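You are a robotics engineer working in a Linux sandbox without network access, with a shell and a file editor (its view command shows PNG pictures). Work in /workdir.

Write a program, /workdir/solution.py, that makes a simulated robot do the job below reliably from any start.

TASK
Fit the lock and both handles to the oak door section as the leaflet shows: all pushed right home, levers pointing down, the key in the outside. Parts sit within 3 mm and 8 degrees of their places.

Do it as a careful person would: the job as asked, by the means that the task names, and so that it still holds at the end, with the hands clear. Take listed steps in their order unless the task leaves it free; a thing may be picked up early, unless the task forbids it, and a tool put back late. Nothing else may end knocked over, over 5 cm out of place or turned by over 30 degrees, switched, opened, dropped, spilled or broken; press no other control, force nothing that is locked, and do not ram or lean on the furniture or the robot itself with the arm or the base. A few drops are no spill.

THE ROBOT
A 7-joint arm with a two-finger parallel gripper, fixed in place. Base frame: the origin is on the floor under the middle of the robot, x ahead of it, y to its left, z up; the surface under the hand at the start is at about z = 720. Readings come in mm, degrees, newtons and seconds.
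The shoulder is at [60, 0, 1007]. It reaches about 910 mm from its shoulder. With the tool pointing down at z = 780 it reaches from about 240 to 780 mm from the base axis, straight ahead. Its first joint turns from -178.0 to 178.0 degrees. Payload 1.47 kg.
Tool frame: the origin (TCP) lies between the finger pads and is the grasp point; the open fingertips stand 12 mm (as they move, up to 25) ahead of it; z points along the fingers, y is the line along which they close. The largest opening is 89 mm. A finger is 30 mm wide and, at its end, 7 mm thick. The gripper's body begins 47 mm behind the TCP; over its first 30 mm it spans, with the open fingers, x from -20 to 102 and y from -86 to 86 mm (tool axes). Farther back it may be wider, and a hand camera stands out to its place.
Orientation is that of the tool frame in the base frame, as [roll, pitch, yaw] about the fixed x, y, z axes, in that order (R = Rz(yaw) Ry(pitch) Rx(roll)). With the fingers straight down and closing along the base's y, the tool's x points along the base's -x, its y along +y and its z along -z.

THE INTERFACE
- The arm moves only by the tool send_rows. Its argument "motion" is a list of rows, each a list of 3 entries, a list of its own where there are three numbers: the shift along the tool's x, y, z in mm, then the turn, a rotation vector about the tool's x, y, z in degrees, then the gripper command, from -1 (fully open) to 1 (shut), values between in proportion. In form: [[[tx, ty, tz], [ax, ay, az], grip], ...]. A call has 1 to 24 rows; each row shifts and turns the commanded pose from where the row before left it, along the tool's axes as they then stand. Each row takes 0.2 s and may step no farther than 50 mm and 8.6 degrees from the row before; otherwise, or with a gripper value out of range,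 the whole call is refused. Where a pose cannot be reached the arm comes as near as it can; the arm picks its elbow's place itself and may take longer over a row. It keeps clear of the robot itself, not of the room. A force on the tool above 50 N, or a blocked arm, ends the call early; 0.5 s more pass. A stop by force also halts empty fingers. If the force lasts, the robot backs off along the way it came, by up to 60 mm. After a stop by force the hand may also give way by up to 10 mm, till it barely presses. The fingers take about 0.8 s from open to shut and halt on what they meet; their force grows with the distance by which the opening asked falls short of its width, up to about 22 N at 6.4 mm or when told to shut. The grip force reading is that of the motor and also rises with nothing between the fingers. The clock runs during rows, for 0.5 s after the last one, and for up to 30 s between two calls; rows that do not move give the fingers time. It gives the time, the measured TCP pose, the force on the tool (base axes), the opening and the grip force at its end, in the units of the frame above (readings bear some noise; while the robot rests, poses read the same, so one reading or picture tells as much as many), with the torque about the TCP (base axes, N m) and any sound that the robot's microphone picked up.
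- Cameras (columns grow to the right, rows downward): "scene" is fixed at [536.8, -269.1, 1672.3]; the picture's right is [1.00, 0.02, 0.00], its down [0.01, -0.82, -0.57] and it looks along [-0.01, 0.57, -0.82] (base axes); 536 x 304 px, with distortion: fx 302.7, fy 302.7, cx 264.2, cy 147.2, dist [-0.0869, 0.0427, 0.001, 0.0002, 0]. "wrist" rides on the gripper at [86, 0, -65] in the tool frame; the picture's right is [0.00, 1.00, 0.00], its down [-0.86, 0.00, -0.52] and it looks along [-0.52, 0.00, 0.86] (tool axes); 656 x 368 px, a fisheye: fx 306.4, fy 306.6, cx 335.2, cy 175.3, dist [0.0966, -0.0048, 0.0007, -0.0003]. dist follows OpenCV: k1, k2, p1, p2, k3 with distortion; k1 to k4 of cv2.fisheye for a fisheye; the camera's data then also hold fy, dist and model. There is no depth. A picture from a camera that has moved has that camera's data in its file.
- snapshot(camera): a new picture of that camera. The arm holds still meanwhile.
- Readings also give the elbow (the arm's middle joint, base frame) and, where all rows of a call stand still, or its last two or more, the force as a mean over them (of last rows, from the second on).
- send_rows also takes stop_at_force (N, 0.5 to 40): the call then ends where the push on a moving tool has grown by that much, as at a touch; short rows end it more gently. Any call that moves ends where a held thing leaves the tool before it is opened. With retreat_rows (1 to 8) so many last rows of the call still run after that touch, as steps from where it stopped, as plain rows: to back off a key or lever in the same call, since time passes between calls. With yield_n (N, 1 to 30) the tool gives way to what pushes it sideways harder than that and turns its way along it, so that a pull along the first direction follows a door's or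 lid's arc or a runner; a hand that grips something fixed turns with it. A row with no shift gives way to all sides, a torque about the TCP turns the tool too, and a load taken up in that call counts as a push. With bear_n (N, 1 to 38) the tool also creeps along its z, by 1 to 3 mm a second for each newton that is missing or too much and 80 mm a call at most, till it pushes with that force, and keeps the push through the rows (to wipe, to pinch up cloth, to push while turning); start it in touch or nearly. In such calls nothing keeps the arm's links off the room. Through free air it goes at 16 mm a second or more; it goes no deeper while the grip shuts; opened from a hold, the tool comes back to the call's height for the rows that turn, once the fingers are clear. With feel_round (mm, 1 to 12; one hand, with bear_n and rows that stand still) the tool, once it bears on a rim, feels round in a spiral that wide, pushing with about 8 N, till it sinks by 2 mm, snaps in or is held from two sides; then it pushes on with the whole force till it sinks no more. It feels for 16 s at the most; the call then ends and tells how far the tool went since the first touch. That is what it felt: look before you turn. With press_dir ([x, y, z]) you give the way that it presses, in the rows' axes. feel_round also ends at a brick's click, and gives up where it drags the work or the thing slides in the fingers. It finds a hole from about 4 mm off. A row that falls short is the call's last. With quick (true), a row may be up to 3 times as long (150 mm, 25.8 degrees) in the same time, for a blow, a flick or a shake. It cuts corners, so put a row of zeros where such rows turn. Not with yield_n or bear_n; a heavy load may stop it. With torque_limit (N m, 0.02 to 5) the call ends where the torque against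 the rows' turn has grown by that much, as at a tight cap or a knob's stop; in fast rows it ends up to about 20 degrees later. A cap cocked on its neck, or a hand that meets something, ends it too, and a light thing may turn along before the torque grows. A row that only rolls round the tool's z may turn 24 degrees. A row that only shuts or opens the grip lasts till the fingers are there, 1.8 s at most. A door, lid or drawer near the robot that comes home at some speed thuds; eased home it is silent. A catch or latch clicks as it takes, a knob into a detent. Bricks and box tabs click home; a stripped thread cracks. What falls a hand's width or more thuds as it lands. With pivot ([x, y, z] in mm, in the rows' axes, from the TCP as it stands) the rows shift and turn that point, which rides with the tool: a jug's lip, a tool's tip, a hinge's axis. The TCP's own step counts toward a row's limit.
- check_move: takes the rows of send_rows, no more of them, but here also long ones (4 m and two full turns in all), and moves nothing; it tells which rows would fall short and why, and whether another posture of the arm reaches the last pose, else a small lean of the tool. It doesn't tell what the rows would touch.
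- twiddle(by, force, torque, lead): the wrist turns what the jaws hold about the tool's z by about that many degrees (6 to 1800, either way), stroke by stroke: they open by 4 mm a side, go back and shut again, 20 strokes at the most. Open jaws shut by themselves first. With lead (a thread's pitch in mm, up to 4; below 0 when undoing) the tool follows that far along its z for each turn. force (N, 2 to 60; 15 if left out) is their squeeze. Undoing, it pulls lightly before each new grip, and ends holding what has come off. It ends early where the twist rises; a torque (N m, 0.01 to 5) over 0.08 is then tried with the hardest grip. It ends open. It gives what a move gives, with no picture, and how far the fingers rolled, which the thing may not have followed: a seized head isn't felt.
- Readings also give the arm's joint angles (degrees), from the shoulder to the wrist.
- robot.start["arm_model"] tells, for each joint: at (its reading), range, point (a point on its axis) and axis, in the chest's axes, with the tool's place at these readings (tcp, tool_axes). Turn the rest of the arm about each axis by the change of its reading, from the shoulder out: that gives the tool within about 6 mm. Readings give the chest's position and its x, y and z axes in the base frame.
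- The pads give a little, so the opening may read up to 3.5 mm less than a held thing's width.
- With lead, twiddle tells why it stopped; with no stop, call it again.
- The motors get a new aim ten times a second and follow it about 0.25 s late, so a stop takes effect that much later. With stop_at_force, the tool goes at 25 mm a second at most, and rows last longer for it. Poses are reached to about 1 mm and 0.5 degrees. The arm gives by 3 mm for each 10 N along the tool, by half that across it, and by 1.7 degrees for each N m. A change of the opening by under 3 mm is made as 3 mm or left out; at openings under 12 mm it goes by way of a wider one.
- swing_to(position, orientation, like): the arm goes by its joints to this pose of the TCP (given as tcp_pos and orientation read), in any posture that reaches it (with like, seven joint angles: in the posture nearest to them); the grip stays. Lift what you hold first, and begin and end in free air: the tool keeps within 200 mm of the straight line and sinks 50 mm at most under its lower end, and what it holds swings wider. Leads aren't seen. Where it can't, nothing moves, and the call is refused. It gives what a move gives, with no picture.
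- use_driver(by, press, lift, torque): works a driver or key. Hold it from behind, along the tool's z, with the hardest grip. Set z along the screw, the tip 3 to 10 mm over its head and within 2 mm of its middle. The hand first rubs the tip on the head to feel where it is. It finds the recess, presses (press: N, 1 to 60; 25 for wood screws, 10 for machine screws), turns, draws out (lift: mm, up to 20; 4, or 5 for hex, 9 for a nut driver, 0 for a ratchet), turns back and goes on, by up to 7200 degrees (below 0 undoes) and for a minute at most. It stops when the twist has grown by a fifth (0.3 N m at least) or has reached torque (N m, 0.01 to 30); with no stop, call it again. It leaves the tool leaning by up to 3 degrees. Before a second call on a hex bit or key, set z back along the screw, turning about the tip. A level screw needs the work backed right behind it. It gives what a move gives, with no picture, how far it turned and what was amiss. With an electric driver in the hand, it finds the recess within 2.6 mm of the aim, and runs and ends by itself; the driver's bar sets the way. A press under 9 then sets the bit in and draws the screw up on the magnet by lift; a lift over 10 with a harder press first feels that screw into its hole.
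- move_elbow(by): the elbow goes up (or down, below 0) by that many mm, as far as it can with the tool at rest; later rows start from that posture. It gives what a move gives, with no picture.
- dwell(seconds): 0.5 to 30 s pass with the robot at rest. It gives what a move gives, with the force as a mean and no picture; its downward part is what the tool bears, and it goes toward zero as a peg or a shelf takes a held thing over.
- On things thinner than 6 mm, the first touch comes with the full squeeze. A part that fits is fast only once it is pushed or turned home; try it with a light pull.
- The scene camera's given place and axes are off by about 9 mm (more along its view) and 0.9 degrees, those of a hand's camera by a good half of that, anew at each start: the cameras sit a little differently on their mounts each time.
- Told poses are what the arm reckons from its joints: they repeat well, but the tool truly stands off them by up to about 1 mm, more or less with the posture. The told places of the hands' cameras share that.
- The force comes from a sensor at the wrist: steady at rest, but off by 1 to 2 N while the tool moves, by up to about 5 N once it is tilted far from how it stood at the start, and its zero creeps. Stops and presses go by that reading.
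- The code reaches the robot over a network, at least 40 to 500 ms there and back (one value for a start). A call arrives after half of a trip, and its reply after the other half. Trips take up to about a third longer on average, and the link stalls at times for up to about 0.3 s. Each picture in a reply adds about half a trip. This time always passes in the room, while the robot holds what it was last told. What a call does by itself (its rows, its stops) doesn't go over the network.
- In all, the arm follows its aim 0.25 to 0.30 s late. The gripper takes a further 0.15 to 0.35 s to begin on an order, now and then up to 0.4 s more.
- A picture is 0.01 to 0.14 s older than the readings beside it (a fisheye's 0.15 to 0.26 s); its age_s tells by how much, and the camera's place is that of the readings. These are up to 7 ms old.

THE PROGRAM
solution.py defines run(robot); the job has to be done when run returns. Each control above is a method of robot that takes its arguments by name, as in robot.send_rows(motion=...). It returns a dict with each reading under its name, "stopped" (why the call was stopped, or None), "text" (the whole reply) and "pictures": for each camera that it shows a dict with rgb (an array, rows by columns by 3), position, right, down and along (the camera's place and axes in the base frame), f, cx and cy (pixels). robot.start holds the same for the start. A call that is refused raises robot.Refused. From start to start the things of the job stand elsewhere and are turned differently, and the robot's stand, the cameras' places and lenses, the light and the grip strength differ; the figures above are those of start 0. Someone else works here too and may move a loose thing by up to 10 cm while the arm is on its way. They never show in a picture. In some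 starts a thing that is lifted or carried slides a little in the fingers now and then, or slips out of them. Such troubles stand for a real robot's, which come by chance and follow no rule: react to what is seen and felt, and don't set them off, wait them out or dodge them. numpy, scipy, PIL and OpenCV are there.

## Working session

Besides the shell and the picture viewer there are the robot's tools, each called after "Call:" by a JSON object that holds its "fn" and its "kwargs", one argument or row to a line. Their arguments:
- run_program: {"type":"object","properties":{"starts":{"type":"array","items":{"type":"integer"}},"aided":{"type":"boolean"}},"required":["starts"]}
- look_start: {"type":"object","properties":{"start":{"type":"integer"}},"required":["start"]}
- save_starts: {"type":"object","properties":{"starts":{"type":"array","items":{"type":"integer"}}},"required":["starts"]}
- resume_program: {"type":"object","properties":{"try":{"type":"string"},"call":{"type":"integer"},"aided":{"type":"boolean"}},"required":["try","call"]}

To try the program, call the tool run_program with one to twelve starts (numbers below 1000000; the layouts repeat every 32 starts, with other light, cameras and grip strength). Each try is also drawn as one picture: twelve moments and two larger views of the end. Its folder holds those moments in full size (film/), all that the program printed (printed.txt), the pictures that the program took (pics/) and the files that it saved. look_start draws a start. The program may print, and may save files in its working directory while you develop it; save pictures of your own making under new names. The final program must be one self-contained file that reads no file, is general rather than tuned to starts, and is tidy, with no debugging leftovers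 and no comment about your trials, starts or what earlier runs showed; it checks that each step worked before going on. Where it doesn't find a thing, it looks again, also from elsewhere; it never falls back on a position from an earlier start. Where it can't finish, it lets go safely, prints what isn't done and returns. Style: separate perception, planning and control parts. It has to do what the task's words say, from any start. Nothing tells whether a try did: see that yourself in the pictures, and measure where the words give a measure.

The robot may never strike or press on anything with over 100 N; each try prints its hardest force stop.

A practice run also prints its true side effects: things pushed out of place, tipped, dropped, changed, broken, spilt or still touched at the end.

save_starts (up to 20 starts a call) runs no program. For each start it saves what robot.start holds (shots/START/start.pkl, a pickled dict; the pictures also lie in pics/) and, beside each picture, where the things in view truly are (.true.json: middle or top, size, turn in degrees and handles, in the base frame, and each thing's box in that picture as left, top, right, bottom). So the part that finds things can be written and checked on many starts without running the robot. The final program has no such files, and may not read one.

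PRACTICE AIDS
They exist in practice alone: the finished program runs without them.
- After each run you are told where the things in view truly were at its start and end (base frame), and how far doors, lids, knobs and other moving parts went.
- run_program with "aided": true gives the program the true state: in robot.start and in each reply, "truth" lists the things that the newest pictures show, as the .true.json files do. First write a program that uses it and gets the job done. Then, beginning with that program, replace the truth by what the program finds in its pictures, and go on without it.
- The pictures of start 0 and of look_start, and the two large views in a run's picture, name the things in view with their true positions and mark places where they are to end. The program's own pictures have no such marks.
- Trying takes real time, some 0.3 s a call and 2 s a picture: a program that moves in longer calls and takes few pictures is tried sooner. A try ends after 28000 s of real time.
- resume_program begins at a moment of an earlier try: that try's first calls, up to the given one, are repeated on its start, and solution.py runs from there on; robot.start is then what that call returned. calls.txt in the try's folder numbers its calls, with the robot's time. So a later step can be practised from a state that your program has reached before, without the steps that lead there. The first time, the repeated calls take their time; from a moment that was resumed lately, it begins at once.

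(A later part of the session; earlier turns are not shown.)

```bash
cd /workdir && cat src/scene.py src/kin.py
```

```text
# =============================================================================
# Perception: what stands where
# =============================================================================

BENCH_HEIGHT = 720.0                # roughly; the door's foot tells it better
SURE = 0.38                         # the least support with which a thing counts as seen
GONE = 0.25                         # with less, a thing is no longer there
HOME_TOLERANCE = 1.5
GAUGE_LENGTHS = 0, -3, 3, -7, 7, -12, 12, -20, 20
SEATED = (2, 2, 0.4, 3, 3, 4)        # how far a part in a holder may be from where the holder has it
BENCH_CELL = 10.0
BENCH_RADIUS = 600.0                # the parts lie this near the door
SLIPS = [(0, 0, 0), (0, 4, 0), (0, 9, 0), (4, 0, 0), (-4, 0, 0), (0, 0, 9), (0, 0, -9)]     # along, across, round
REACH = 880.0                       # nothing farther from the base axis can be picked up


def best_of(items):
    return max(items, key=lambda item: item.support, default=None)


class Scene:
    """The door, the bench top, and the things that have been found."""

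    def __init__(self):
        self.door, self.items, self.bench, self.walls = None, [], np.zeros((0, 3)), []

    def without(self, *items):
        return [item for item in self.items if item not in items]

    def of(self, *kinds):
        return [item for item in self.items if item.kind in kinds]

    @property
    def foot(self):
        """The door's frame, lowered to the bench."""
        return self.door.T @ shift(0, 0, -DOOR_HEIGHT)

    @property
    def height(self):
        return BENCH_HEIGHT if self.door is None else self.foot[2, 3]

    def fitted(self):
        return [item for item in self.items if item.home is not None]

    def lift_needed(self, part):
        """How far the part has to rise to be clear of a holder."""
        return 75.0 if part.kind is LEVER and part.T[2, 2] > 0.7 else 45.0

    def free_spots(self, part, count):
        """Points of the bench, apart from each other, with the most room round them for the part."""
        points = self.bench[np.abs(np.linalg.norm(self.bench[:, :2], axis=1) - 550) < 190][::5]
        radius = np.linalg.norm(points[:, :2], axis=1)
        room = np.min([cdist(points[:, :2], apply(item.T, item.shape.outline[::3])[:, :2]).min(1) for item in self.without(part)], 0)
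        inland = (cdist(points, self.bench) < part.shape.radius + 25).sum(1) * BENCH_CELL ** 2 / (np.pi * (part.shape.radius + 25) ** 2)
        worth, spots = np.minimum(room, part.shape.radius + 70) + 200 * inland - 0.25 * np.abs(radius - 520), []
        for _ in range(count):
            spots.append(points[np.argmax(worth)])
            worth[np.linalg.norm(points - spots[-1], axis=1) < 90] = -np.inf
        return spots

    def weigh(self, item, pictures, others, give=None):
        """Fit the item to the pictures that show it best, and note their support; give starts with the item's y, levelled."""
        large = item.shape.radius > 150
        views = best_pictures(item.centre[None], pictures, others, 8 if large else 5)[0]
        if views:
            fit([item], views, others, give or ((20, 20, 6, 1, 1, 10) if large else (10, 10, 4, 8, 8, 12)),
                (12, 6, 3) if large else (8, 4, 2.5), frame(item.centre, item.T[:3, 1] + 1e-6 * X, Z))
        item.support = support(item, views, others) * min(1, 0.6 + 0.2 * len(views)) if views else 0.0
        return item

    def polish(self, item, pictures, others, give=None):
        """Weigh the item, and its look-alike poses too; it takes the best of them."""
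        self.weigh(item, pictures, others, give)
        for _ in range(3):
            rivals = [self.weigh(Item(item.kind, item.T @ doubt), pictures, others, give) for doubt in item.kind.doubts]
            rival = best_of(rival for rival in rivals if rival.support > item.support + 0.01 and self.has_room(rival, others))
            if rival is None:
                break
            item.T, item.support = rival.T, rival.support
        return item

    def seek(self, kind, spots, pictures, others):
        """The best borne out thing of this kind near the spots that is clear of the others, or None."""
        for picture in pictures:
            picture.explain(others)
        found = [self.weigh(Item(kind, T), pictures, others) for T in search(kind.shape, kind.rests, spots, pictures, others)]
        found = sorted((item for item in found if self.has_room(item, others)), key=lambda item: -item.support)
        found = [self.polish(item, pictures, others) for item in found[:4] if item.support > found[0].support - 0.1]
        return best_of(item for item in found if self.has_room(item, others))

    def settle(self, part):
        """Put a part that is seen to all but touch the bench right onto it."""
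        gap = apply(part.T, part.shape.outline)[:, 2].min() - self.height
        if part.home is None and -5 < gap < 2:
            part.T = shift(0, 0, -gap) @ part.T

    def has_room(self, item, others):
        outline = apply(item.T, item.shape.outline)
        middle = outline[np.linalg.norm(outline - item.centre, axis=1) < 45]
        sunk = item.kind in PARTS and np.any(middle[:, 2] < self.foot[2, 3] - 5)
        return not sunk and all(item.clearance(other, 0) > -6 for other in others)

    def find_door(self, spots, pictures):
        door = self.seek(DOOR, spots, pictures, [])
        if door is not None and door.support > 0.25:
            self.door, self.items = door, [door]
        return self.door is not None

    def calibrate(self, pictures):
        """Fix the door's pose and the camera's place on the hand together."""
        for _ in range(2):
            self.polish(self.door, pictures, [])
            fit([self.door], pictures, [], (10, 10, 10, 1, 1, 5), (10, 6, 4, 2.5, 2), mount_give=(6, 6, 6, 1, 1, 1))
        self.door.support = support(self.door, pictures)

    def map_bench(self, pictures):
        """Find the points round the door where the pictures show bare bench top."""
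        steps = np.arange(-700, 701, BENCH_CELL)
        local = np.array([(a, b, 0) for a, b in itertools.product(steps, steps)])
        points = apply(self.foot, local)
        tones = np.array([np.where(picture.visible(points, self.items)[:, None],
                                   picture.sample(picture.project(points)[None])[0], np.nan) for picture in pictures])
        hues = np.dstack([np.log(tones[..., :1] + 15) / 15, tones[..., 1:] / (tones[..., :1] + 15)])
        usual = np.nanmedian(hues[:, self.door.shape.solids[2].distance(local - DOOR_HEIGHT * Z) < 60], (0, 1))
        votes = (np.abs(hues - usual).max(2) < 0.06).sum(0)
        bare = (votes > 0.6 * np.isfinite(tones[..., 0]).sum(0)).reshape(len(steps), -1).astype(np.uint8)
        bare = cv2.morphologyEx(bare, cv2.MORPH_OPEN, np.ones((3, 3)))
        patches = cv2.connectedComponents(cv2.dilate(bare, np.ones((5, 5))))[1] * bare
        self.bench = np.unique(np.r_[self.bench, points[patches.ravel() == np.bincount(patches[patches > 0]).argmax()]], axis=0)
        self.put_up_walls()

    def put_up_walls(self):
        """Bar the room beside the bench, which hasn't been looked at."""
        local = apply(inv(self.foot), self.bench)
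        self.walls = [Thing(Shape().box(local[:, 0].min() + 100, 600, y, y + side * 60, 0, 600, edges=False), self.foot)
                      for side, y in ((-1, local[:, 1].min() - 80), (1, local[:, 1].max() + 80))]

    def resting_spots(self, centre, radius):
        """Spots round the centre, on the bench and on the boards, near which a part could lie."""
        spots = spots_round(np.r_[centre[:2], self.foot[2, 3]], radius)
        spots = spots[np.linalg.norm(spots[:, :2], axis=1) < REACH]
        on_bench = np.array([np.any(np.abs(self.bench - spot).max(1) < CELL) for spot in spots])
        on_board = np.array([any(board.distance(spot[None], CELL) < CELL / 2 for board in self.of(DOOR, *BOARDS)) for spot in spots])
        return np.r_[spots[on_bench], spots[on_board] + BOARD_THICKNESS * Z]

    def lacks(self, kind):
        return len(self.of(kind)) < max(1, len(kind.homes))

    def keep(self, item, least=SURE):
        if item is not None and item.support > least:
            self.items.append(item)
        return item in self.items

    def find_missing(self, pictures, centre, radius):
        """Search these pictures for all that isn't known: boards, leaflets, parts in their holders, loose parts."""
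        for kind in filter(self.lacks, BOARDS + LEAFLETS):
            self.keep(self.seek(kind, spots_round(np.r_[centre[:2], self.foot[2, 3]], radius + 100), pictures, self.items), 0.48)
        if not len(self.bench):
            self.map_bench(pictures)
        for board in self.of(*BOARDS):
            for kind, poses in board.kind.holders.items():
                if self.lacks(kind):
                    held = [self.weigh(Item(kind, board.T @ T), pictures, self.items, SEATED) for T in poses]
                    best = self.polish(best_of(held), pictures, self.items, SEATED)
                    self.keep(best if self.has_room(best, self.without(board)) else None)
        for kind in PARTS:
            while self.lacks(kind) and self.keep(self.seek(kind, self.resting_spots(centre, radius), pictures, self.items), 0.3):
                pass

    def shows(self, item, pictures, share):
        """In how many of the pictures this share of the item is in view."""
        points, count = apply(item.T, item.shape.points), 0
        for picture in pictures:
            front = points[~item.hides(picture.eye, points)]
            near = np.linalg.norm(item.centre - picture.eye) < 550
            count += near and picture.visible(front, self.without(item)).mean() > share
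        return count

    def refit(self, item, pictures):
        """Fit a loose thing anew; a part is taken to rest level unless the pictures clearly say otherwise."""
        kind, others = item.kind, self.without(item)
        if kind not in PARTS:
            return self.polish(item, pictures, others, (4, 4, 1.5, 0.3, 0.3, 2))
        free = self.polish(Item(kind, item.T), pictures, others, (4, 4, 3, 6, 6, 6))
        flat = best_of(self.polish(Item(kind, T), pictures, others, (4, 4, 1, 6 if kind.wheel and abs(T[2, 1]) < 0.1 else 0.1, 0.1, 6))
                       for T in kind.levelled(item.T) + kind.levelled(free.T))
        best = flat if flat is not None and flat.support > free.support - 0.05 else free
        item.T, item.support = best.T, best.support
        self.settle(item)
        return item

    def review(self, pictures, centre, radius):
        """Fit the loose things near the centre to new pictures; forget those that are gone, and return them."""
        gone = []
        for item in self.of(*BOARDS, *LEAFLETS) + self.of(*PARTS):
            near = item.home is None and item.distance(centre[None], radius) < radius
            if near and self.shows(item, pictures, 0.6 if item.kind in PARTS else 0.4) >= 2 and self.refit(item, pictures).support < GONE:
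                gone.append(item)
                self.items.remove(item)
        return gone

    def confirm(self, part, picture):
        """Fit a part that is about to be taken to a close picture; whether it is still there."""
        seen = Item(part.kind, part.T)
        fit([seen], [picture], self.without(part), (0.7, 0.7, 0.3, 0.2, 0.2, 0.4), (8, 4, 2.5))
        part.support = support(seen, [picture], self.without(part))
        if part.support > GONE:
            part.T = seen.T
        return part.support > GONE

    def register(self, picture, base):
        """Correct the picture's tool pose by the door or a board in it, and return that pose."""
        if base is not None:
            items = [base, *self.fitted()] if base is self.door else [base]
            body = [Thing(item.shape, item.T) for item in items]
            give = (0.8, 0.8, 0.8, 0.12, 0.12, 0.12) if base is self.door else (1.5, 1.5, 0.8, 0.15, 0.15, 0.4)
            fit(body, [picture], self.without(*items), give, (6, 3, 2), shift(picture.tool[:3, 3]))
            picture.move_to(base.T @ inv(body[0].T) @ picture.tool)
        return picture.tool

    def home_of(self, part):
        return self.door.T @ part.kind.homes[part.home]

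    def target(self, part, site, picture):
        """The part's pose at the site, moved sideways along with what it goes on or into, as the picture shows that."""
        for anchor in self.of(part.kind.anchor) if site.home is not None else ():
            end = anchor.shape.outline[:, 1].max() * -np.sign(site.way @ anchor.T[:3, 1]) * Y
            seen, sideways = Thing(anchor.shape, anchor.T), self.door.T[:3, 0]
            give = (0.2, 0.5, 0.1, 1.0, 0.1, 1.0) if anchor.kind is SPINDLE else (0.3, 0.5, 0.1, 0.1, 0.1, 0.1)
            fit([seen], [picture], self.without(anchor), give, (4, 2), anchor.T)
            offset = apply(seen.T, end) - apply(self.home_of(anchor), end)
            return shift((offset @ sideways) * sideways + (part.kind is KEY) * (offset @ site.way) * site.way) @ site.T
        return site.T

    def place(self, part, site, short):
        part.home = site.home
        part.T = shift(-short * site.way) @ (site.T if site.home is None else self.home_of(part))

    def sides_of(self, way):
        """The door's sides, -1 outside and 1 inside, that show a part which went in this way."""
        return (1,) if way @ self.door.T[:3, 1] < -0.5 else (-1,)

    def shortfall(self, part):
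        """The way from a part in the door to its home."""
        home = self.home_of(part)
        axis = home[:3, :3] @ part.kind.entry
        return ((home - part.T)[:3, 3] @ axis) * axis

    def gauge(self, part, pictures):
        """See how far a part in the door stands from its home."""
        home, others, entry = self.home_of(part), self.without(part), part.kind.entry
        rivals = [Item(part.kind, part.T)] + [Item(part.kind, home @ shift(length * entry)) for length in GAUGE_LENGTHS]
        for rival in rivals:
            fit([rival], pictures, others, np.r_[0.3 + 2.5 * np.abs(entry), 0.3, 0.3, 0.3], (6, 3, 2), rival.T)
            rival.support = support(rival, pictures, others) + 0.02 * (rival is rivals[0])
        best = best_of(rivals)
        part.T, part.support = home @ shift((apply(inv(home), best.T[:3, 3]) @ entry) * entry), best.support

    def inspect(self, pictures):
        """Gauge the parts in the door that the pictures show, and forget those that have come off; those that aren't home."""
        for picture in pictures:
            self.register(picture, self.door)
        proud = []
        for part in self.fitted():
            if self.shows(part, pictures, 0.04 if part.kind.through else 0.15):
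                self.gauge(part, pictures)
                short = self.shortfall(part) @ self.home_of(part)[:3, :3] @ part.kind.entry
                if part.support < GONE and part.kind not in (LOCK, CYLINDER, SPINDLE) and self.shows(part, pictures, 0.6):
                    self.items.remove(part)
                elif (abs(short) if part.kind.through else short) > HOME_TOLERANCE:
                    proud.append(part)
        return proud


class Load:
    """A part between the pads. Its pose in the tool frame follows from where it lay and from the pictures since."""

    def __init__(self, part, grip, tool):
        self.part, self.contact, self.exact = part, grip.contact, grip.exact
        self.held = self.guess = grip.contact.seated(inv(tool) @ part.T)
        self.views, self.touch = [], None       # touch is the tool's pose when the part touched the door's top

    def fitted(self, T, slip, views, give, reaches):
        line = T[:3, :3] @ self.contact.line
        about = frame(apply(T, self.contact.point), line, np.cross(line, Y))
        item = Item(self.part.kind, about @ twist((slip[0], 0, slip[1], 0, slip[2], 0)) @ inv(about) @ T)
        fit([item], views, [], give, reaches, about)
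        item.support = support(item, views[-1:])
        return item

    def see(self, view):
        """Take in a new picture, given in the tool frame; whether the part has slid."""
        earlier, roll = self.views[-3:], 0.1 if self.contact.flat or self.part.kind is ROSE else 1.0
        steady = self.fitted(self.guess, SLIPS[0], [*earlier, view], (0.5, 0.2, 0.3, roll, 0.3, 0.2), (5, 3, 2))
        self.held, self.views, self.part.support = steady.T, [*earlier, view], steady.support
        if not earlier:
            return False
        slid = best_of(self.fitted(steady.T, slip, [view], (3, 0.2, 3, 4 * roll, 6, 0.2), (12, 6, 3, 2)) for slip in SLIPS)
        gain, loss = slid.support - steady.support, support(steady, earlier) - support(slid, earlier)
        if gain < 0.04 or gain + loss < 0.16:
            return False
        self.held = self.guess = slid.T
        self.views, self.touch, self.part.support = [view], None, slid.support
        return True
# =============================================================================
# Planning: the arm's postures
# =============================================================================

WRIST_LENGTH = 247.0                # from the wrist's centre to the TCP


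class Kinematics:
    """The arm's joint chain, worked for many postures at once."""

    def __init__(self, start):
        model, chest = start["arm_model"], np.array(start["chest position"], float)
        self.zero = np.array(model["at"], float)
        self.low, self.high = np.array(model["range"], float).T
        self.points = chest + np.array(model["point"], float)
        self.axes = unit(model["axis"])
        self.crosses = np.array([np.cross(np.eye(3), axis) for axis in self.axes])
        axes = np.array(model["tool_axes"], float)
        self.tool = frame(chest + np.array(model["tcp"], float), axes[0], axes[2])
        self.shoulder = self.points[0]

    def forward(self, q):
        """Tool poses, and each joint's point and axis, for postures q (n x 7)."""
        angles = np.radians(np.atleast_2d(q) - self.zero).T[..., None, None]
        steps = np.tile(np.eye(4), (*angles.shape[:2], 1, 1))
        steps[..., :3, :3] += np.sin(angles) * self.crosses[:, None] + (1 - np.cos(angles)) * (self.crosses @ self.crosses)[:, None]
        steps[..., :3, 3] = self.points[:, None] - np.einsum("jnab,jb->jna", steps[..., :3, :3], self.points)
        chain = np.array(list(itertools.accumulate(steps, np.matmul)))
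        points, axes = (np.einsum("jnab,jb->nja", chain[..., :3, :3], vectors) for vectors in (self.points, self.axes))
        return chain[-1] @ self.tool, points + chain[..., :3, 3].swapaxes(0, 1), axes

    def seed(self, T):
        """Elbow-up postures that face the poses T."""
        wrist = T[:, :3, 3] - WRIST_LENGTH * T[:, :3, 2] - self.shoulder
        q = np.tile([0.0, 20, 0, 75, 0, 75, 0], (len(T), 1))
        q[:, 0] = np.degrees(np.arctan2(wrist[:, 1], wrist[:, 0]))
        base = self.forward(q)[0]
        swing = Rotation.from_matrix(base[:, :3, :3].transpose(0, 2, 1) @ T[:, :3, :3]).as_quat()
        q[:, 6] = np.clip(wrap(2 * np.degrees(np.arctan2(swing[:, 2], swing[:, 3]))), -165, 165)
        return q

    def inverse(self, T, q=None, rounds=40):
        """Postures for the poses T with the elbow kept up, and whether each pose is reached."""
        T = np.asarray(T).reshape(-1, 4, 4)
        q = self.seed(T) if q is None else np.array(np.broadcast_to(q, (len(T), 7)))
        for _ in range(rounds):
            now, points, axes = self.forward(q)
            miss = np.c_[(T[:, :3, 3] - now[:, :3, 3]) / 300,
                         Rotation.from_matrix(T[:, :3, :3] @ now[:, :3, :3].transpose(0, 2, 1)).as_rotvec()]
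            if np.abs(miss).max() < 2e-4 and np.abs(q[:, 2]).max() < 1:
                break
            J = np.concatenate([np.cross(axes, now[:, None, :3, 3] - points) / 300, axes], 2).transpose(0, 2, 1)
            pull = np.zeros_like(q)
            pull[:, 2] = -0.3 * np.radians(q[:, 2])
            rest = miss - (J @ pull[:, :, None])[:, :, 0]
            step = pull + (J.transpose(0, 2, 1) @ np.linalg.solve(J @ J.transpose(0, 2, 1) + 4e-4 * np.eye(6),
                                                                 rest[:, :, None]))[:, :, 0]
            step *= np.minimum(1, 0.35 / np.abs(step).max(1, keepdims=True).clip(1e-9))
            q = np.clip(q + np.degrees(step), self.low + 3, self.high - 3)
        return q, (np.linalg.norm(miss[:, :3], axis=1) < 0.004) & (np.linalg.norm(miss[:, 3:], axis=1) < 0.005)
```

```bash
cd /workdir && cat src/grips.py src/debug.py
```

```text
# =============================================================================
# Planning: ways to hold each kind of part, and how it goes into the door
# =============================================================================

PAD_HALF = 15.0
FEELS = [(0, 0, 0), (0.7, 0, 0), (-0.7, 0, 0), (0, 0.7, 0), (0, -0.7, 0), (0, 0, 2), (0, 0, -2),
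         (1.4, 0, 0), (-1.4, 0, 0), (1.0, 1.0, 0), (-1.0, -1.0, 0), (1.0, -1.0, 0), (-1.0, 1.0, 0)]     # sideways, upwards, roll
ROLLS = [(0, 0, sign * roll) for roll in (0, 2, 4, 6, 8.5, 11) for sign in (-1, 1)][1:] + FEELS[1:5]


class Contact:
    """Where the pads touch a part: along a line on either side of a point, on flat or on round faces."""

    def __init__(self, point, closing, line, length, width, flat):
        self.point, self.closing, self.line = np.array(point, float), closing, line
        self.length, self.width, self.flat = length, width, flat

    def grips(self, approach, leans, offsets, depths, cost=0.0, exact=True):
        """Grips whose pads cover enough of the line: turned about the closing axis, moved sideways, and more or less deep."""
        spots = np.linspace(-0.5, 0.5, 21)[:, None] * self.length * self.line
        spots = spots + np.array([-1, 1])[:, None, None] * (0 if self.flat else 2.5) * np.cross(self.closing, self.line)
        for lean, offset, depth in itertools.product(leans, offsets, depths):
            ahead = apply(turn(self.closing, lean), approach)
            side = unit(np.cross(self.closing, ahead))
            covered = np.all((np.abs(spots @ side - offset) < PAD_HALF - 0.5) & (spots @ ahead < depth - 0.3), 0)
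            cover = covered.mean() * self.length / min(self.length, 24)
            place = self.point + offset * side - (fingertip(self.width) - depth) * ahead
            for sign in (1, -1) if cover > 0.55 else ():
                yield Grip(self, frame(place, sign * side, ahead), cost + 2 * max(0, 1 - cover) + max(0, 7 - depth) / 15, exact)

    def corner_grips(self, approach, leans, dip, cost=0.0, exact=True):
        """Leaning grips for a part that lies flat: the pads' lowest corner goes no deeper than dip."""
        for lean in leans:
            ahead = apply(turn(self.closing, lean), approach)
            side = unit(np.cross(self.closing, ahead))
            corner = dip * approach + np.sign(lean) * np.cross(self.closing, approach) * -1.2
            place = self.point + corner - np.sign(side @ approach) * PAD_HALF * side - fingertip(self.width) * ahead
            for sign in (1, -1):
                yield Grip(self, frame(place, sign * side, ahead), cost + abs(lean) / 60, exact)

    def seated(self, held):
        """The part's pose in the tool frame once the pads have centred and squared it."""
        axis = held[:3, :3] @ (self.closing if self.flat else self.line)
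        square = np.sign(axis[1]) * Y if self.flat else unit(axis * (1, 0, 1))
        point, swing = apply(held, self.point), np.cross(axis, square)
        return shift(point * (1, 0, 1)) @ turn(unit(swing), np.degrees(np.linalg.norm(swing))) @ shift(-point) @ held


class Grip:
    """The tool's pose in a part's frame. Only exact grips serve to fit the part; the others just move it."""

    def __init__(self, contact, tool, cost=0.0, exact=True):
        self.contact, self.tool, self.cost, self.exact, self.width = contact, tool, cost, exact, contact.width


def lock_grips():
    for x in (0, -15, 12):
        faceplate = Contact((x, 0, -1.2), Y, X, 60, 22, True)
        yield from faceplate.grips(-Z, range(-45, 46, 15), [0], [8], abs(x) / 30)
        for skew in (-12, -7, 7, 12):
            yield from faceplate.grips(apply(turn(X, skew), -Z), (-15, 0, 15), [0], [8], abs(x) / 30 + abs(skew) / 8, False)
        for approach in (Y, -Y):
            yield from Contact((x, 0, -37), Z, X, 60, 74, True).grips(approach, (-12, 0, 12), [0], (2, 4), abs(x) / 30, False)


def cylinder_grips():
    for approach, end in itertools.product((Z, -Z), (-1, 1)):
        contact = Contact((-8.2, end * 22.8, 0), X, Y, 20, 32.8, False)
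        yield from contact.grips(approach, range(-30, 31, 10), (-7, -4.5, 0, 4.5, 7), (3, 4, 6))


def spindle_grips():
    for roll in (0, 90, 180, 270):
        closing, approach = apply(turn(Y, roll), [X, -Z])
        yield from Contact((0, 0, 0), closing, Y, 60, 7.8, True).grips(approach, range(-33, 34, 11), [0], (2.5, 7))


def disc_grips(middle):
    for roll in range(0, 360, 10):
        closing, approach = apply(turn(Y, roll), [X, -Z])
        contact = Contact((0, middle, 0), closing, Y, 9.7, 49.4, False)
        yield from contact.grips(approach, range(-60, 61, 15), (-9, 0, 9), (4, 7))
        for face in (Y, -Y):
            yield from contact.grips(face, [0], [0], [3.6], exact=False)
            yield from contact.corner_grips(face, (-36, -30, -24, -15, 15, 24, 30, 36), 3.6, 0.5)


def lever_grips():
    for y in (-40, -36, -44):
        yield from Contact((0, y, 0), X, Y, 36, 18.6, True).grips(-Z, range(-30, 31, 10), [0], (20, 12), abs(y + 40) / 20)
    for z, face, roll in itertools.product((-40, -32, -50, -62), (0, 180), (0, -8, 8, -16, 16, -28, 28)):
        closing, approach = apply(turn(Z, face + roll), [Y, -X])
        contact, cost = Contact((0, -46.6, z), closing, Z, 60, 18.2, False), abs(z + 40) / 20 + abs(roll) / 40
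        yield from contact.grips(approach, [0], [0], (6, 4), cost, False)
        for dip in (7.6, 6.2):
            yield from contact.corner_grips(approach, (-45, -38, -31, -24, -15, 15), dip, cost + (7.6 - dip) / 3, False)


def key_grips():
    for approach in (Z, -Z):
        yield from Contact((0, -13.5, 0), X, Y, 16, 24.8, True).grips(approach, range(-30, 31, 10), (-5, 5), (2.5, 7))


class Fitting:
    """How a kind of part is put into the door.

    It first meets something when depth short of home. It may be let go when most_short from home and
    pushed on, with the fingers open by straddle, at its back. Its leading end lies front ahead of its
    origin and reaches down by sole. Where it doesn't go in, it is tried as the feels tell.
    """

    def __init__(self, grips, depth, most_short, back, front=0.0, sole=0.0, straddle=0, feels=FEELS):
        self.grips, self.depth, self.most_short, self.back = list(grips), depth, most_short, np.array(back, float)
        self.front, self.sole, self.straddle, self.feels = front, sole, straddle, feels


FITTINGS = {LOCK: Fitting(lock_grips(), 74, 34, (12, 0, 0)),
            CYLINDER: Fitting(cylinder_grips(), 55, 16, (-8, -33, 0), 33, 8.5),
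            SPINDLE: Fitting(spindle_grips(), 77, 44, (0, -55, 0), 55, 4),
            PLATE: Fitting(disc_grips(0), 11, 3, (0, -5, 0), 5, 25, 41),
            ROSE: Fitting(disc_grips(-4.9), 33, 4, (0, -10, 0), 0, 25, 24, ROLLS),
            LEVER: Fitting(lever_grips(), 23, 3, (0, -58.3, 0), 0, 9.5),
            KEY: Fitting(key_grips(), 25.4, 2, (0, -26.9, 0), 25.4, 1)}
STEPS = (LOCK,), (CYLINDER, SPINDLE), (PLATE, ROSE), (LEVER,), (KEY,)      # the leaflet's order


# ---------------- development harness ----------------
import pickle, time, base64, traceback, zlib
np.set_printoptions(suppress=True, linewidth=200, precision=1)
class G: trace=None; calls=0; truth=[]; shots=[]; job=None; t0=0; log=None; clock=0; text=''
def L(*a):
    print(f'[{G.calls}]',*a,file=G.log,flush=True)
class Counting:
    def __init__(s,r): s.r=r; s.start=r.start; s.Refused=r.Refused
    def __getattr__(s,n):
        f=getattr(s.r,n)
        def g(**k):
            rep=f(**k); G.calls+=1; G.clock=rep.get('clock',G.clock)
            if n=='snapshot':
                G.truth=rep.get('truth') or []; G.view={a:b for a,b in rep['pictures']['wrist'].items() if a!='rgb'}
            else:
                G.text=rep['text']; G.trace is not None and G.trace.append(f"{rep['tcp_pos'][2]%10:.1f}/{rep['wrist_force'][2]:.1f}"); ex=[l for l in G.text.split('\n') if any(w in l for w in('sound','hear','click','thud'))]
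                if (rep['stopped'] and 'as much as was asked' not in rep['stopped']) or ex: L('   stop:',str(rep['stopped']).replace('stopped in ','').replace('the force on the tool changed by as much as was asked','F').replace('; the commanded pose now lies on the row\'s line, as far along as the tool got','')[:110],'F',np.array(rep['wrist_force']),ex)
            return rep
        return g
ALLK=(DOOR,)+BOARDS+LEAFLETS+PARTS
NAMES={'lock':'sash lock','cylinder':'lock cylinder','spindle':'square spindle','keyhole plate':'keyhole plate','rose':'lever rose','lever':'steel lever','key':'door key'}
def terr(item):
    e=[item.centre-x['centre'] for x in G.truth if x['name']==NAMES.get(item.kind.name,item.kind.name)]
    return min(e,key=np.linalg.norm) if e else None
def tdepth(i):
    e=terr(Item(i.kind,G.job.scene.home_of(i))); return '' if e is None else f'{-e@G.job.scene.home_of(i)[:3,:3]@i.kind.entry:.1f}'
def state(job):
    sc=job.scene
    return dict(items=[(ALLK.index(i.kind),i.T,i.support,i.home) for i in sc.items],mount=job.arm.mount.T,opening=job.arm.opening,calls=G.calls,tool=job.arm.tool)
def wrapm(cls,name,before=None,after=None):
    f=getattr(cls,name)
    def g(*a,**k):
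        t=time.process_time(); b=before(*a,**k) if before else None
        r=f(*a,**k)
        if after: after(r,b,time.process_time()-t,*a,**k)
        return r
    setattr(cls,name,g)
def dl(T): return apply(inv(G.job.scene.foot),T[:3,3]).round()
def desc(m):
    if m is None: return 'NONE'
    f=lambda s:f"{steepness(s.tool):.0f}/{wrap(heading(s.tool[:,0])-heading(s.tool[:3,3]-(60,0,0))):.0f} {s.cost:.1f}" if s else '-'
    return f"{'HOME%d'%m.site.home if m.site.home is not None else 'st'+str(dl(m.site.T))} c{m.cost:.1f} take {f(m.take)} leave {f(m.leave)} sh{m.leave.short:.0f}"
def _pic(r,b,t,arm):
    if len(G.shots)%10==9: save()
    G.shots.append(dict(G.view,call=G.calls,T=arm.tool,width=arm.width,truth=G.truth,state=state(G.job),held=G.job.load and G.job.load.part in G.job.scene.items and (G.job.scene.items.index(G.job.load.part),G.job.load.held)))
wrapm(Arm,'picture',None,_pic)
def _adv(job,part):
    G.states[G.calls]=dict(state(job),bench=job.scene.bench); save()
    L(f'== {part.kind.name} at {dl(shift(part.centre))} clock {G.clock:.0f} cpu {time.process_time():.0f} wall {time.time()-G.t0:.0f}')
wrapm(Job,'advance',_adv)
wrapm(Job,'survey',None,lambda r,b,t,job:L('survey',f'door {job.scene.door.T[:3,3]} {job.scene.door.support:.2f}',' '.join(f'{i.kind.name[:4]} {i.support:.2f}' for i in job.scene.items[1:]),f'{t:.0f}s'))
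wrapm(Scene,'review',lambda sc,*a:{i:i.T for i in sc.items},lambda r,b,t,sc,P,*a:L(' review',len(P),' '.join(f"{i.kind.name[:6]} {i.support:.2f} d{np.linalg.norm(apply(T,i.shape.centre)-i.centre):.1f}/{gap_between(T,i.T)[1]:.0f}"+(' GONE' if i in r else '') for i,T in b.items() if T is not i.T),f'{t:.0f}s'))
wrapm(Scene,'find_missing',lambda sc,*a:list(sc.items),lambda r,b,t,sc,*a:L(' found',' '.join(f'{i.kind.name[:6]} {i.support:.2f} {dl(shift(i.centre))}' for i in sc.items if i not in b),f'{t:.0f}s'))
wrapm(Planner,'next_move',None,lambda r,b,t,pl,part,grip=None,stops=2,at=None:at is None and L(' plan',desc(r),f'{t:.0f}s'))
wrapm(Planner,'carry_on',None,lambda r,b,t,*a:L(' carry',desc(r)))
wrapm(Planner,'route',None,lambda r,b,t,*a:(r is None or t>2) and L(' route',r and len(r),f'{t:.0f}s'))
wrapm(Scene,'confirm',lambda sc,p,pic:p.T,lambda r,b,t,sc,p,pic:L(f' confirm {p.support:.2f}',untwist(inv(b)@p.T),'err',terr(p)))
def _see(r,b,t,ld,v):
    it=Item(ld.part.kind,G.job.arm.tool@ld.held); e=terr(it)
    L(f' held {ld.part.support:.2f} w{G.job.arm.width:.1f}',untwist(inv(b)@ld.held),'err',None if e is None else e@G.job.scene.door.T[:3,:3],'SLID' if r else '')
wrapm(Load,'see',lambda ld,v:ld.held,_see)
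def _td(r,b,t,arm,reach,force):
    L(f'  touch {force}',None if r is None else f'{b[2,3]-r[2,3]:.2f}',' '.join(G.trace) if G.verbose>1 else ''); G.trace=None
def _td0(arm,*a): G.trace=[]; return arm.tool
wrapm(Arm,'touch_down',_td0,_td)
wrapm(Job,'aim',None,lambda r,b,t,job,site:L('  aim',(r-site.T)[:3,3]@job.scene.door.T[:3,:3]))
wrapm(Scene,'register',lambda sc,pic,base:pic.tool,lambda r,b,t,sc,pic,base:base is not None and G.verbose and L('  reg',(r-b)[:3,3]@sc.door.T[:3,:3]))
wrapm(Scene,'target',None,lambda r,b,t,sc,p,site,pic:p.kind.anchor and site.home is not None and L('  anchor',(r-site.T)[:3,3]@sc.door.T[:3,:3]))
wrapm(Job,'lead',None,lambda r,b,t,job,T,site,short,*a:(abs(r-short)>0.8 or a[0]==1.2 or short==site.depth+4) and L(f'  lead {short:.1f} -> {r:.1f} F',job.arm.force@job.scene.door.T[:3,:3],'off',(T-site.T)[:3,3]@job.scene.door.T[:3,:3]))
wrapm(Job,'push',lambda job,p,w,f:L(' push',p.kind.name,f))
wrapm(Arm,'slide',None,lambda r,b,t,arm,goal,step,force=None:not r and not G.job.load and L(f'  slide stop {gap_between(arm.tool,goal)[0]:.1f} short F',arm.force@G.job.scene.door.T[:3,:3]))
wrapm(Job,'pick',None,lambda r,b,t,job,*a:L(' picked F',job.arm.force))
def _insp(r,b,t,sc,P):
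    L(' inspect',len(P),' '.join(f"{i.kind.name[:6]}{i.home} {i.support:.2f} {untwist(inv(sc.home_of(i))@i.T)[:3]@i.kind.entry:.1f}({tdepth(i)})" for i,T in b.items() if T is not i.T),'PROUD',[p.kind.name for p in r],'LOST',[i.kind.name for i in b if i not in sc.items],f'{t:.0f}s')
wrapm(Scene,'inspect',lambda sc,*a:{i:i.T for i in sc.fitted()},_insp)
def _init(s,*a):
    Exception.__init__(s,*a); L('SETBACK',*a)
Setback.__init__=_init
def save(): pickle.dump(dict(shots=G.shots,states=G.states,start=G.start),open('dev.pkl','wb'))
def run(robot):
    G.t0=time.time(); G.log=open('log.txt','w'); G.states={}; G.verbose=2; G.shots=[]; G.calls=0
    robot=Counting(robot)
    if RESUME:
        R=pickle.loads(zlib.decompress(base64.b64decode(RESUME))); robot.start=dict(robot.start,**R['start']); G.calls=R['calls']
    G.start={k:robot.start[k] for k in('arm_model','chest position')}; G.start['pictures']={'wrist':{k:v for k,v in robot.start['pictures']['wrist'].items() if k!='rgb'}}
    if RESUME and 'tcp_pos' not in robot.start: robot.start.update(robot.r.send_rows(motion=[[[0,0,0],[0,0,0],1-2*R['opening']/FULL_OPENING]]),pictures=G.start['pictures']); G.calls+=1
    job=G.job=Job(robot)
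    if RESUME:
        sc=job.scene; job.arm.mount.T=R['mount']; job.arm.opening=R['opening']; sc.bench=R['bench']
        for k,T,s,h in R['items']: i=Item(ALLK[k],T); i.support=s; i.home=h; sc.items.append(i)
        sc.door=sc.items[0]; sc.put_up_walls(); job.survey=lambda:None
    if STOP is not None:
        global STEPS
        STEPS=STEPS[:STOP]
    try: job.run()
    except Exception: L(traceback.format_exc()); print(traceback.format_exc()[-200:])
    finally: L(f'END clock {G.clock:.0f} cpu {time.process_time():.0f} wall {time.time()-G.t0:.0f}'); save()
```

```bash
cd /workdir && cat src/plan.py
```

```text
# =============================================================================
# Planning: free paths, views, and how to move a part
# =============================================================================

ARM_RADIUS = 58.0
APPROACH = 60.0                     # length of the straight way to and from a grip
LEAST_GAP = 0.9
REGRIP_COST = 3.0
OVERHANG = 8.0                      # of a part's leading end, when it is to touch the door's top


def raised(T, offset):
    """The pose moved by this offset in the base frame."""
    return shift(offset) @ T


def steepness(poses):
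    """The angles between the tool's z and straight down."""
    return np.degrees(np.arccos(np.clip(-poses[..., 2, 2], -1, 1)))


def in_steps(A, B, length, angle):
    """Poses from A, left out, to B in even steps that are no larger than these."""
    count = max(1, int(np.ceil(np.max(np.divide(gap_between(A, B), (length, angle))))))
    return [blend(A, B, k / count) for k in range(1, count + 1)]


def nudged(T, way, sideways, upwards, roll):
    """The pose moved across the way, and rolled about it."""
    about = frame(T[:3, 3], Z if abs(way[2]) < 0.7 else T[:3, 1], way)
    return about @ twist((upwards, sideways, 0, 0, 0, roll)) @ inv(about) @ T


class Site:
    """A place for a part on a base, if any, reached straight along way; it meets something from depth short of it on."""

    def __init__(self, local, base=None, way=-Z, depth=0.0, cost=0.0, home=None):
        self.local, self.base, self.way, self.depth, self.cost, self.home = local, base, way, depth, cost, home

    @property
    def T(self):
        return self.local if self.base is None else self.base.T @ self.local

    @property
    def sideways(self):
        return abs(self.way[2]) < 0.7


class Stance:
    """The tool's pose where it takes or leaves a part, and the way by which the open hand comes or goes."""

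    def __init__(self, tool, away, opening, cost, short=0.0):
        self.tool, self.away, self.opening, self.cost, self.short = tool, away, opening, cost, short


class Move:
    """A part taken with a grip and left at a site."""

    def __init__(self, grip, take, site, leave, cost):
        self.grip, self.take, self.site, self.leave, self.cost = grip, take, site, leave, cost


class Planner:
    """Finds ways for the arm among the things of the scene."""

    def __init__(self, kinematics, mount, scene):
        self.kinematics, self.mount, self.scene = kinematics, mount, scene
        column = Shape().prism(arc((0, 0), 80, count=13)[:-1], -270, 80).prism(arc((0, 0), 175, count=13)[:-1], -400, -264)
        self.body = Thing(column, shift(kinematics.shoulder))

    def obstacles(self, *left_out):
        return [*self.scene.without(*left_out), *self.scene.walls]

    def postures(self, poses, near=None):
        """Postures for the poses, and whether the arm takes them with ease."""
        q, reached = self.kinematics.inverse(np.array(poses), near)
        return q, reached & (q[:, 1] > -32) & (np.abs(q[:, 2]) < 60) & (q[:, 5] > 12) & (np.abs(q[:, 6]) < 170)

    def gap(self, tool, opening, obstacles, limit, load=None):
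        """The least gap, up to limit, from the obstacles and the bench to the hand and its load."""
        hand = Thing(hand_shape(round(opening)), tool)
        for thing in [hand] if load is None else [hand, Thing(load[0], tool @ load[1])]:
            limit = min(limit, apply(thing.T, thing.shape.outline)[:, 2].min() - self.scene.height)
            for obstacle in (*obstacles, self.body):
                limit = thing.clearance(obstacle, limit) if limit > -1 else limit
        return limit

    def arm_gap(self, q, obstacles, limit):
        """The least gap, up to limit, from the obstacles and the bench to the forearm in these postures."""
        joints = self.kinematics.forward(q)[1].swapaxes(0, 1)
        axis = np.r_[np.linspace(joints[3], joints[5], 9), np.linspace(joints[5], joints[6], 3)].reshape(-1, 3)
        gaps = [obstacle.distance(axis, ARM_RADIUS + limit + 1) for obstacle in obstacles]
        return min(limit, min([axis[:, 2].min() - self.scene.height, *gaps]) - ARM_RADIUS)

    def arm_is_free(self, poses, obstacles, least_gap=5):
        q, reached = self.postures(poses)
        return reached.all() and self.arm_gap(q, obstacles, least_gap) >= least_gap

    # ---- paths ----

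    def route(self, start, q, goal, opening, obstacles, load=None):
        """Tool poses that lead freely from start, in posture q, to the goal; None if there are none."""
        end, reached = self.postures([goal])
        heights = self.scene.height + np.array([0, 130, 200, 270, 340, 420])[int(gap_between(start, goal)[0] > 100):]
        for pull, height in itertools.product((0, 70, 160), heights) if reached[0] else ():
            tops = [self.drawn_in(raised(T, max(0, height - T[2, 3]) * Z), pull) for T in (start, goal)]
            ends, reached = self.postures(tops, [q, end[0]])
            if reached.all():
                sweep = np.linspace(*ends, int(np.abs(ends[1] - ends[0]).max() / 4) + 2)
                middle = list(self.kinematics.forward(sweep)[0])
                poses = [*in_steps(start, tops[0], 25, 6), *middle[1:-1], tops[1], *in_steps(tops[1], goal, 25, 6)]
                if self.is_free(poses, opening, obstacles, load):
                    return poses
        return None

    def drawn_in(self, T, pull):
        outward = (T[:3, 3] - self.kinematics.shoulder) * (1, 1, 0)
        return raised(T, -np.clip(np.linalg.norm(outward) - 420, 0, pull) * unit(outward))

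    def is_free(self, poses, opening, obstacles, load):
        """Whether a path keeps clear of everything, the more so the farther it is from its ends."""
        run = np.cumsum([0] + [np.dot(gap_between(A, B), (1, 1.5)) for A, B in zip(poses, poses[1:])])
        needs = np.clip(0.15 * np.minimum(run, run[-1] - run) - 1, -0.5, 20)
        q, reached = self.postures(poses)
        order = np.argsort(np.arange(len(poses)) * 0.618 % 1)
        return (self.arm_gap(q[reached], obstacles, 4) >= 4
                and all(self.gap(poses[k], opening, obstacles, needs[k], load) >= needs[k] for k in order))

    # ---- views ----

    def viewpoint(self, target, side, slant, distance):
        """The tool's pose from which the camera sees the target just clear of the fingers.

        The camera stands towards the heading side from the target, slant degrees off the vertical.
        """
        sight = self.mount.T[:3, :3] @ apply(turn(X, 8), Z)
        T = frame((0, 0, 0), level(side), -Z) @ turn(Y, np.degrees(np.arctan2(-sight[0], sight[2])) - slant)
        return raised(T, target - apply(T, self.mount.T[:3, 3] + distance * sight))

    def views(self, target, options, least_gap=25):
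        """Of the options (side, slant, distance), in their order, the tool poses that are reached and free."""
        poses, obstacles = [self.viewpoint(target, *option) for option in options], self.obstacles()
        for T, q, reached in zip(poses, *self.postures(poses)):
            if reached and self.arm_gap(q, obstacles, self.gap(T, FULL_OPENING, obstacles, least_gap)) >= least_gap:
                yield T

    def one_view_each(self, wishes):
        """For each (target, side, slant, distance) the view asked for, or one much like it."""
        changes = sorted(itertools.product((0, -20, 20), (0, -9, 9, -18, 18)), key=lambda change: np.abs(change) @ (1, 2.1))
        for target, side, slant, distance in wishes:
            yield from itertools.islice(self.views(target, [(side + a, slant + b, distance + 1.5 * abs(b)) for a, b in changes]), 1)

    def door_searches(self):
        """Rounds of views from high over the bench, each with the spots at which the door may stand."""
        base = self.kinematics.shoulder * (1, 1, 0) + BENCH_HEIGHT * Z
        spots = spots_round(base, 700)
        for sides in ((55, 25, -5), (-35, 10, 40, 80), (110, -65)):
            yield self.one_view_each((base + 500 * level(side), side, 2, 500) for side in sides), spots[cdist(spots, [base])[:, 0] > 300]

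    def bench_views(self, round_number):
        """A near and a far row of views along the bench; they differ from round to round."""
        ahead, stagger = heading(self.scene.foot[:3, 0]), (0, 50, -50)[round_number % 3]
        rows = [(-70, y, 14) for y in (-340, -120, 120, 340)] + [(150, y, -14) for y in (340, 120, -120, -340)]
        return self.one_view_each((apply(self.scene.foot, (x - abs(stagger), y + stagger, 0)), ahead - stagger / 2, slant, 405)
                                  for x, y, slant in rows)

    def door_views(self, sides):
        """Two close views of each of these sides of the door."""
        ahead = heading(self.scene.door.T[:3, 0])
        return self.one_view_each((apply(self.scene.door.T, (x, 30 * side, -50)), ahead + side * swing, slant, distance)
                                  for side in sides for x, swing, slant, distance in ((-10, 115, 32, 235), (10, 62, 50, 215)))

    def wide_views(self, centre):
        ahead = heading(centre - self.kinematics.shoulder)
        return self.one_view_each((centre, ahead + swing, slant, 390) for swing, slant in ((-70, 18), (0, -10), (70, 18)))

    def views_round(self, item, count):
        """Tool poses for close looks at the item from different sides."""
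        options = itertools.product(range(0, 360, 30), (-25, -5, 15, 35), (200, 270))
        points, others = apply(item.T, item.shape.points), self.scene.without(item)
        poses = list(self.views(item.centre, list(options), 35))
        eyes = np.array([apply(T, self.mount.T[:3, 3]) for T in poses]).reshape(-1, 3)
        shown = np.array([1 - np.any([other.hides(eye, points) for other in others], 0).mean() for eye in eyes])
        worth, chosen = 3 * shown - np.linalg.norm(eyes - item.centre, axis=1) / 200 - steepness(np.array(poses)) / 100, []
        for _ in range(min(count, len(poses))):
            spread = cdist(unit(eyes - item.centre), unit(eyes[chosen] - item.centre)).min(1, initial=0.9)
            chosen.append(np.argmax(worth + 2 * spread))
        return sorted((poses[k] for k in chosen), key=lambda T: wrap(heading(T[:, 0]) - heading(item.centre)))

    # ---- moving parts ----

    def stance(self, tool, part, width, openings, obstacles):
        """The best way for the open hand to or from a part that it holds with the tool at this pose."""
        tight, best = self.gap(tool, width, obstacles, 4), None
        for opening, away in itertools.product(openings, (-tool[:3, 2], Z)) if tight > LEAST_GAP else ():
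            opening, gap = min(opening, FULL_OPENING), tight
            poses = [raised(tool, length * away) for length in (0, 8, 20, 38, APPROACH)]
            for T in poses:
                if gap > LEAST_GAP:
                    gap = Thing(hand_shape(round(opening)), T).clearance(part, self.gap(T, opening, obstacles, gap))
            cost = (4 - gap) / 2.5 + (openings[0] - opening) / 30
            if gap > LEAST_GAP and (best is None or cost < best.cost - 0.05) and self.arm_is_free(poses[::4], obstacles):
                best = Stance(tool, away, opening, cost)
            if best is not None and gap >= tight - 0.1:
                break
        return best

    def taking(self, part, grip, obstacles):
        tool = part.T @ grip.tool
        way_up = [raised(tool, share * self.scene.lift_needed(part) * Z) for share in (0.3, 0.6, 1)]
        stance = self.stance(tool, part, grip.width, (grip.width + 16, grip.width + 9), obstacles)
        free = stance and all(self.gap(T, grip.width, obstacles, 1) >= 1 for T in way_up) and self.arm_is_free(way_up[-1:], obstacles)
        return stance if free else None

    def leaving(self, kind, grip, site, obstacles):
        most_short = FITTINGS[kind].most_short if site.home is not None else 0
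        for short in np.arange(max(0, most_short - 24), most_short + 0.1, 1.0):
            T = raised(site.T, -short * site.way)
            if short == most_short or self.gap(T @ grip.tool, grip.width, obstacles, 1.5) >= 1.5:
                break
        stance = self.stance(T @ grip.tool, Thing(kind.shape, T), grip.width, (grip.width + 9,), obstacles)
        way_in = [raised(site.T @ grip.tool, -length * site.way) for length in np.linspace(short + 4, site.depth + 20, 4)]
        if stance is None or any(self.gap(T, grip.width, obstacles, 1) < 1 for T in way_in) or not self.arm_is_free(way_in[-1:], obstacles):
            return None
        stance.short, stance.cost = short, stance.cost + short / max(most_short, 1)
        return stance

    def strain(self, tools, widths):
        """The cost of these tool poses, by their steepness and a low wrist; endless where the hand would dip into the bench."""
        up, corners = tools[:, 2, :3], np.concatenate([solid.corners for solid in hand_shape(0).solids[6:]])
        tips = up[:, 2] * fingertip(widths) - np.abs(up[:, 0]) * PAD_HALF - np.abs(up[:, 1]) * (widths / 2 + 7.5)
        clear = tools[:, 2, 3] + np.minimum(tips, (up @ corners.T).min(1)) > self.scene.height + LEAST_GAP
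        wrist = tools[:, 2, 3] - WRIST_LENGTH * up[:, 2] - self.scene.height
        return np.where(clear & (steepness(tools) < 100), (steepness(tools) / 45) ** 2 + (130 - wrist).clip(0) / 20, np.inf)

    def pairs(self, part, sites, grips, held):
        """Yield (least cost, site, grip) for all that the arm reaches, the cheapest first."""
        tools, widths = np.array([grip.tool for grip in grips]), np.array([grip.width for grip in grips])
        costs = np.array([grip.cost for grip in grips]) + (0 if held else self.strain(part.T @ tools, widths))
        usable, taken = np.flatnonzero(np.isfinite(costs)), {}
        ends = np.array([site.T @ tools[usable] for site in sites])
        costs = np.array([costs[usable] + site.cost + self.strain(poses, widths[usable]) for site, poses in zip(sites, ends)])
        costs[np.einsum("sgij,j,si->sg", ends[..., :3, :3], self.mount.T[:3, 3], [site.way for site in sites]) > 20] = np.inf
        order = np.transpose(np.unravel_index(np.argsort(costs, None)[:np.isfinite(costs).sum()], costs.shape))
        while len(order):
            new = [k for k in set(order[:100, 1]) if k not in taken]
            if new:
                taken.update(zip(new, held | self.postures(part.T @ tools[usable[new]])[1]))
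                order = order[[taken.get(k, True) for k in order[:, 1]]]
                continue
            batch, order = order[:100], order[100:]
            for s, k in batch[self.postures(ends[batch[:, 0], batch[:, 1]])[1]]:
                yield costs[s, k], sites[s], grips[usable[k]]

    def best_move(self, part, sites, grips, obstacles, held, rivals, onward=lambda site: 0):
        """The cheapest of the first few ways to bring the part to one of the sites; onward tells the cost from a site on."""
        take = lru_cache(None)(lambda grip: None if held else self.taking(part, grip, obstacles))
        moves, rests = [], {}
        for cost, site, grip in itertools.islice(self.pairs(part, sites, grips, held), 2500) if sites and grips else ():
            if len(moves) >= rivals or len(rests) > 24:
                break
            if (held or take(grip)) and np.isfinite(rests.get(site, 0)):
                leave = self.leaving(part.kind, grip, site, obstacles)
                if leave and site not in rests:
                    rests[site] = onward(site)
                if leave and np.isfinite(rests[site]):
                    moves.append(Move(grip, take(grip), site, leave, cost + leave.cost + rests[site] + (0 if held else take(grip).cost)))
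        return min(moves, key=lambda move: move.cost, default=None)

    def homes(self, kind):
        """The sites in the door that still lack a part of this kind."""
        door, taken = self.scene.door, [item.home for item in self.scene.of(kind)]
        return [Site(home @ twin, door, sign * (door.T @ home)[:3, :3] @ kind.entry, FITTINGS[kind].depth, home=k)
                for k, home in enumerate(kind.homes) if k not in taken
                for twin in kind.twins for sign in (1, -1)[:1 + kind.through]]

    def vacant(self, part, sites):
        others = [other for other in self.scene.without(part) if other.kind in PARTS + LEAFLETS]
        return [site for site in sites if all(Thing(part.shape, site.T).clearance(other, 6) >= 6 for other in others)]

    def bench_sites(self, part, attitudes):
        """Sites at free spots of the bench; the later spots and attitudes count for less."""
        return self.vacant(part, [Site(shift(spot) @ T, cost=0.1 * n + 0.3 * (k // 2))
                                  for n, spot in enumerate(self.scene.free_spots(part, 3))
                                  for k, attitude in enumerate(attitudes) for T in resting(part.shape, [attitude], 30)])

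    def stations(self, part):
        """Sites where the part can be set down to be taken anew, this time as it has to be held."""
        kind, sites = part.kind, []
        if kind in (PLATE, ROSE):
            return self.bench_sites(part, [turn(Y, roll) @ twin for roll in (0, -20, 20, -40, 40) for twin in kind.twins])
        if kind not in (LOCK, LEVER):
            return self.open_sites(part)
        for board in self.scene.of(*BOARDS):
            sites += [Site(T, board, depth=58 if kind is LEVER else 28) for T in board.kind.holders.get(kind, ())]
        if kind is LOCK and not self.scene.fitted():
            sites += [Site(shift(0, 0, 6.5) @ turn(Z, a) @ turn(X, b) @ shift(0, 0, 35), self.scene.door, cost=1.0)
                      for a in (0, 180) for b in (-90, 90)]
        return self.vacant(part, sites)

    def open_sites(self, part):
        """Sites where the part would lie as it does now, but with room all round."""
        return self.bench_sites(part, [max(part.kind.attitudes, key=lambda attitude: attitude[2, :3] @ part.T[2, :3])])

    def next_move(self, part, grip=None, stops=2, at=None):
        """The part's next move on its way into the door, with so many stops at most; None if there is none.

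        grip is the one in which it is held by now; at is a pose for a rough plan from there.
        """
        held, start, obstacles = grip is not None, part if at is None else Item(part.kind, at), self.obstacles(part)
        grips, rough = [grip] if held else FITTINGS[part.kind].grips, at is not None
        move = self.best_move(start, self.homes(part.kind), [grip for grip in grips if grip.exact], obstacles, held, 1 if rough else 30)
        for later, sites in enumerate((self.stations, self.open_sites)[:stops]):
            def onward(site):
                rest = self.next_move(part, None, later, site.T)
                return np.inf if rest is None else rest.cost + REGRIP_COST

            if move is None or move.cost > (2 * later + 1) * (REGRIP_COST + 2):
                detour = self.best_move(start, sites(part), grips, obstacles, held, 1 if rough else (8, 2)[later], onward)
                move = min(filter(None, (move, detour)), key=lambda move: move.cost, default=None)
        return move

    def carry_on(self, part, grip, move):
        """The move as planned, with the grip as it has turned out; failing that, a new one."""
        obstacles = self.obstacles(part)
        return self.best_move(part, [move.site], [grip], obstacles, True, 1) or self.next_move(part, grip)

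    def over_free_spots(self, part, held):
        """Poses of the tool, pointing down, that hold the part a little over free spots of the bench."""
        for spot, swing in itertools.product(self.scene.free_spots(part, 3), (0, 60, -60)):
            T = frame(spot, level(heading(spot) + swing), -Z)
            outline = apply(T @ held, part.shape.outline)
            yield raised(T, spot - np.r_[outline[:, :2].mean(0), outline[:, 2].min() - APPROACH])

    def sounding(self, kind, site):
        """The part's pose with its leading end on the door's top, right over its site, and the point that touches."""
        fitting, door = FITTINGS[kind], self.scene.door.T
        point = site.T[:3, 3] + (fitting.front - OVERHANG / 2) * site.way - fitting.sole * door[:3, 2]
        offset = door[:3, 3] - (22 - OVERHANG / 2) * site.way - point
        return raised(site.T, offset - (offset @ door[:3, 0]) * door[:3, 0]), apply(inv(site.T), point)

    def pushing(self, part, way):
        """The opening, and the tool's poses over, before and at the end of a push that brings the part home."""
        fitting, home = FITTINGS[part.kind], self.scene.home_of(part)
        back = apply(home, fitting.back * (1, np.sign(way @ home[:3, 1]) if part.kind.through else 1, 1))
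        tip, short = fingertip(fitting.straddle), (home - part.T)[:3, 3] @ way
        if part.kind is LOCK:
            end = frame(back + tip * Z, home[:3, 0] + home[:3, 1], -Z)
        else:
            end = frame(back - PAD_HALF * way + (tip - 5) * Z, -way, -Z)
        start = raised(end, -(max(short, 0) + 8) * way)
        return fitting.straddle, raised(start, 40 * Z), start, raised(end, (0 if part.kind.through or part.kind is KEY else 4) * way)
```

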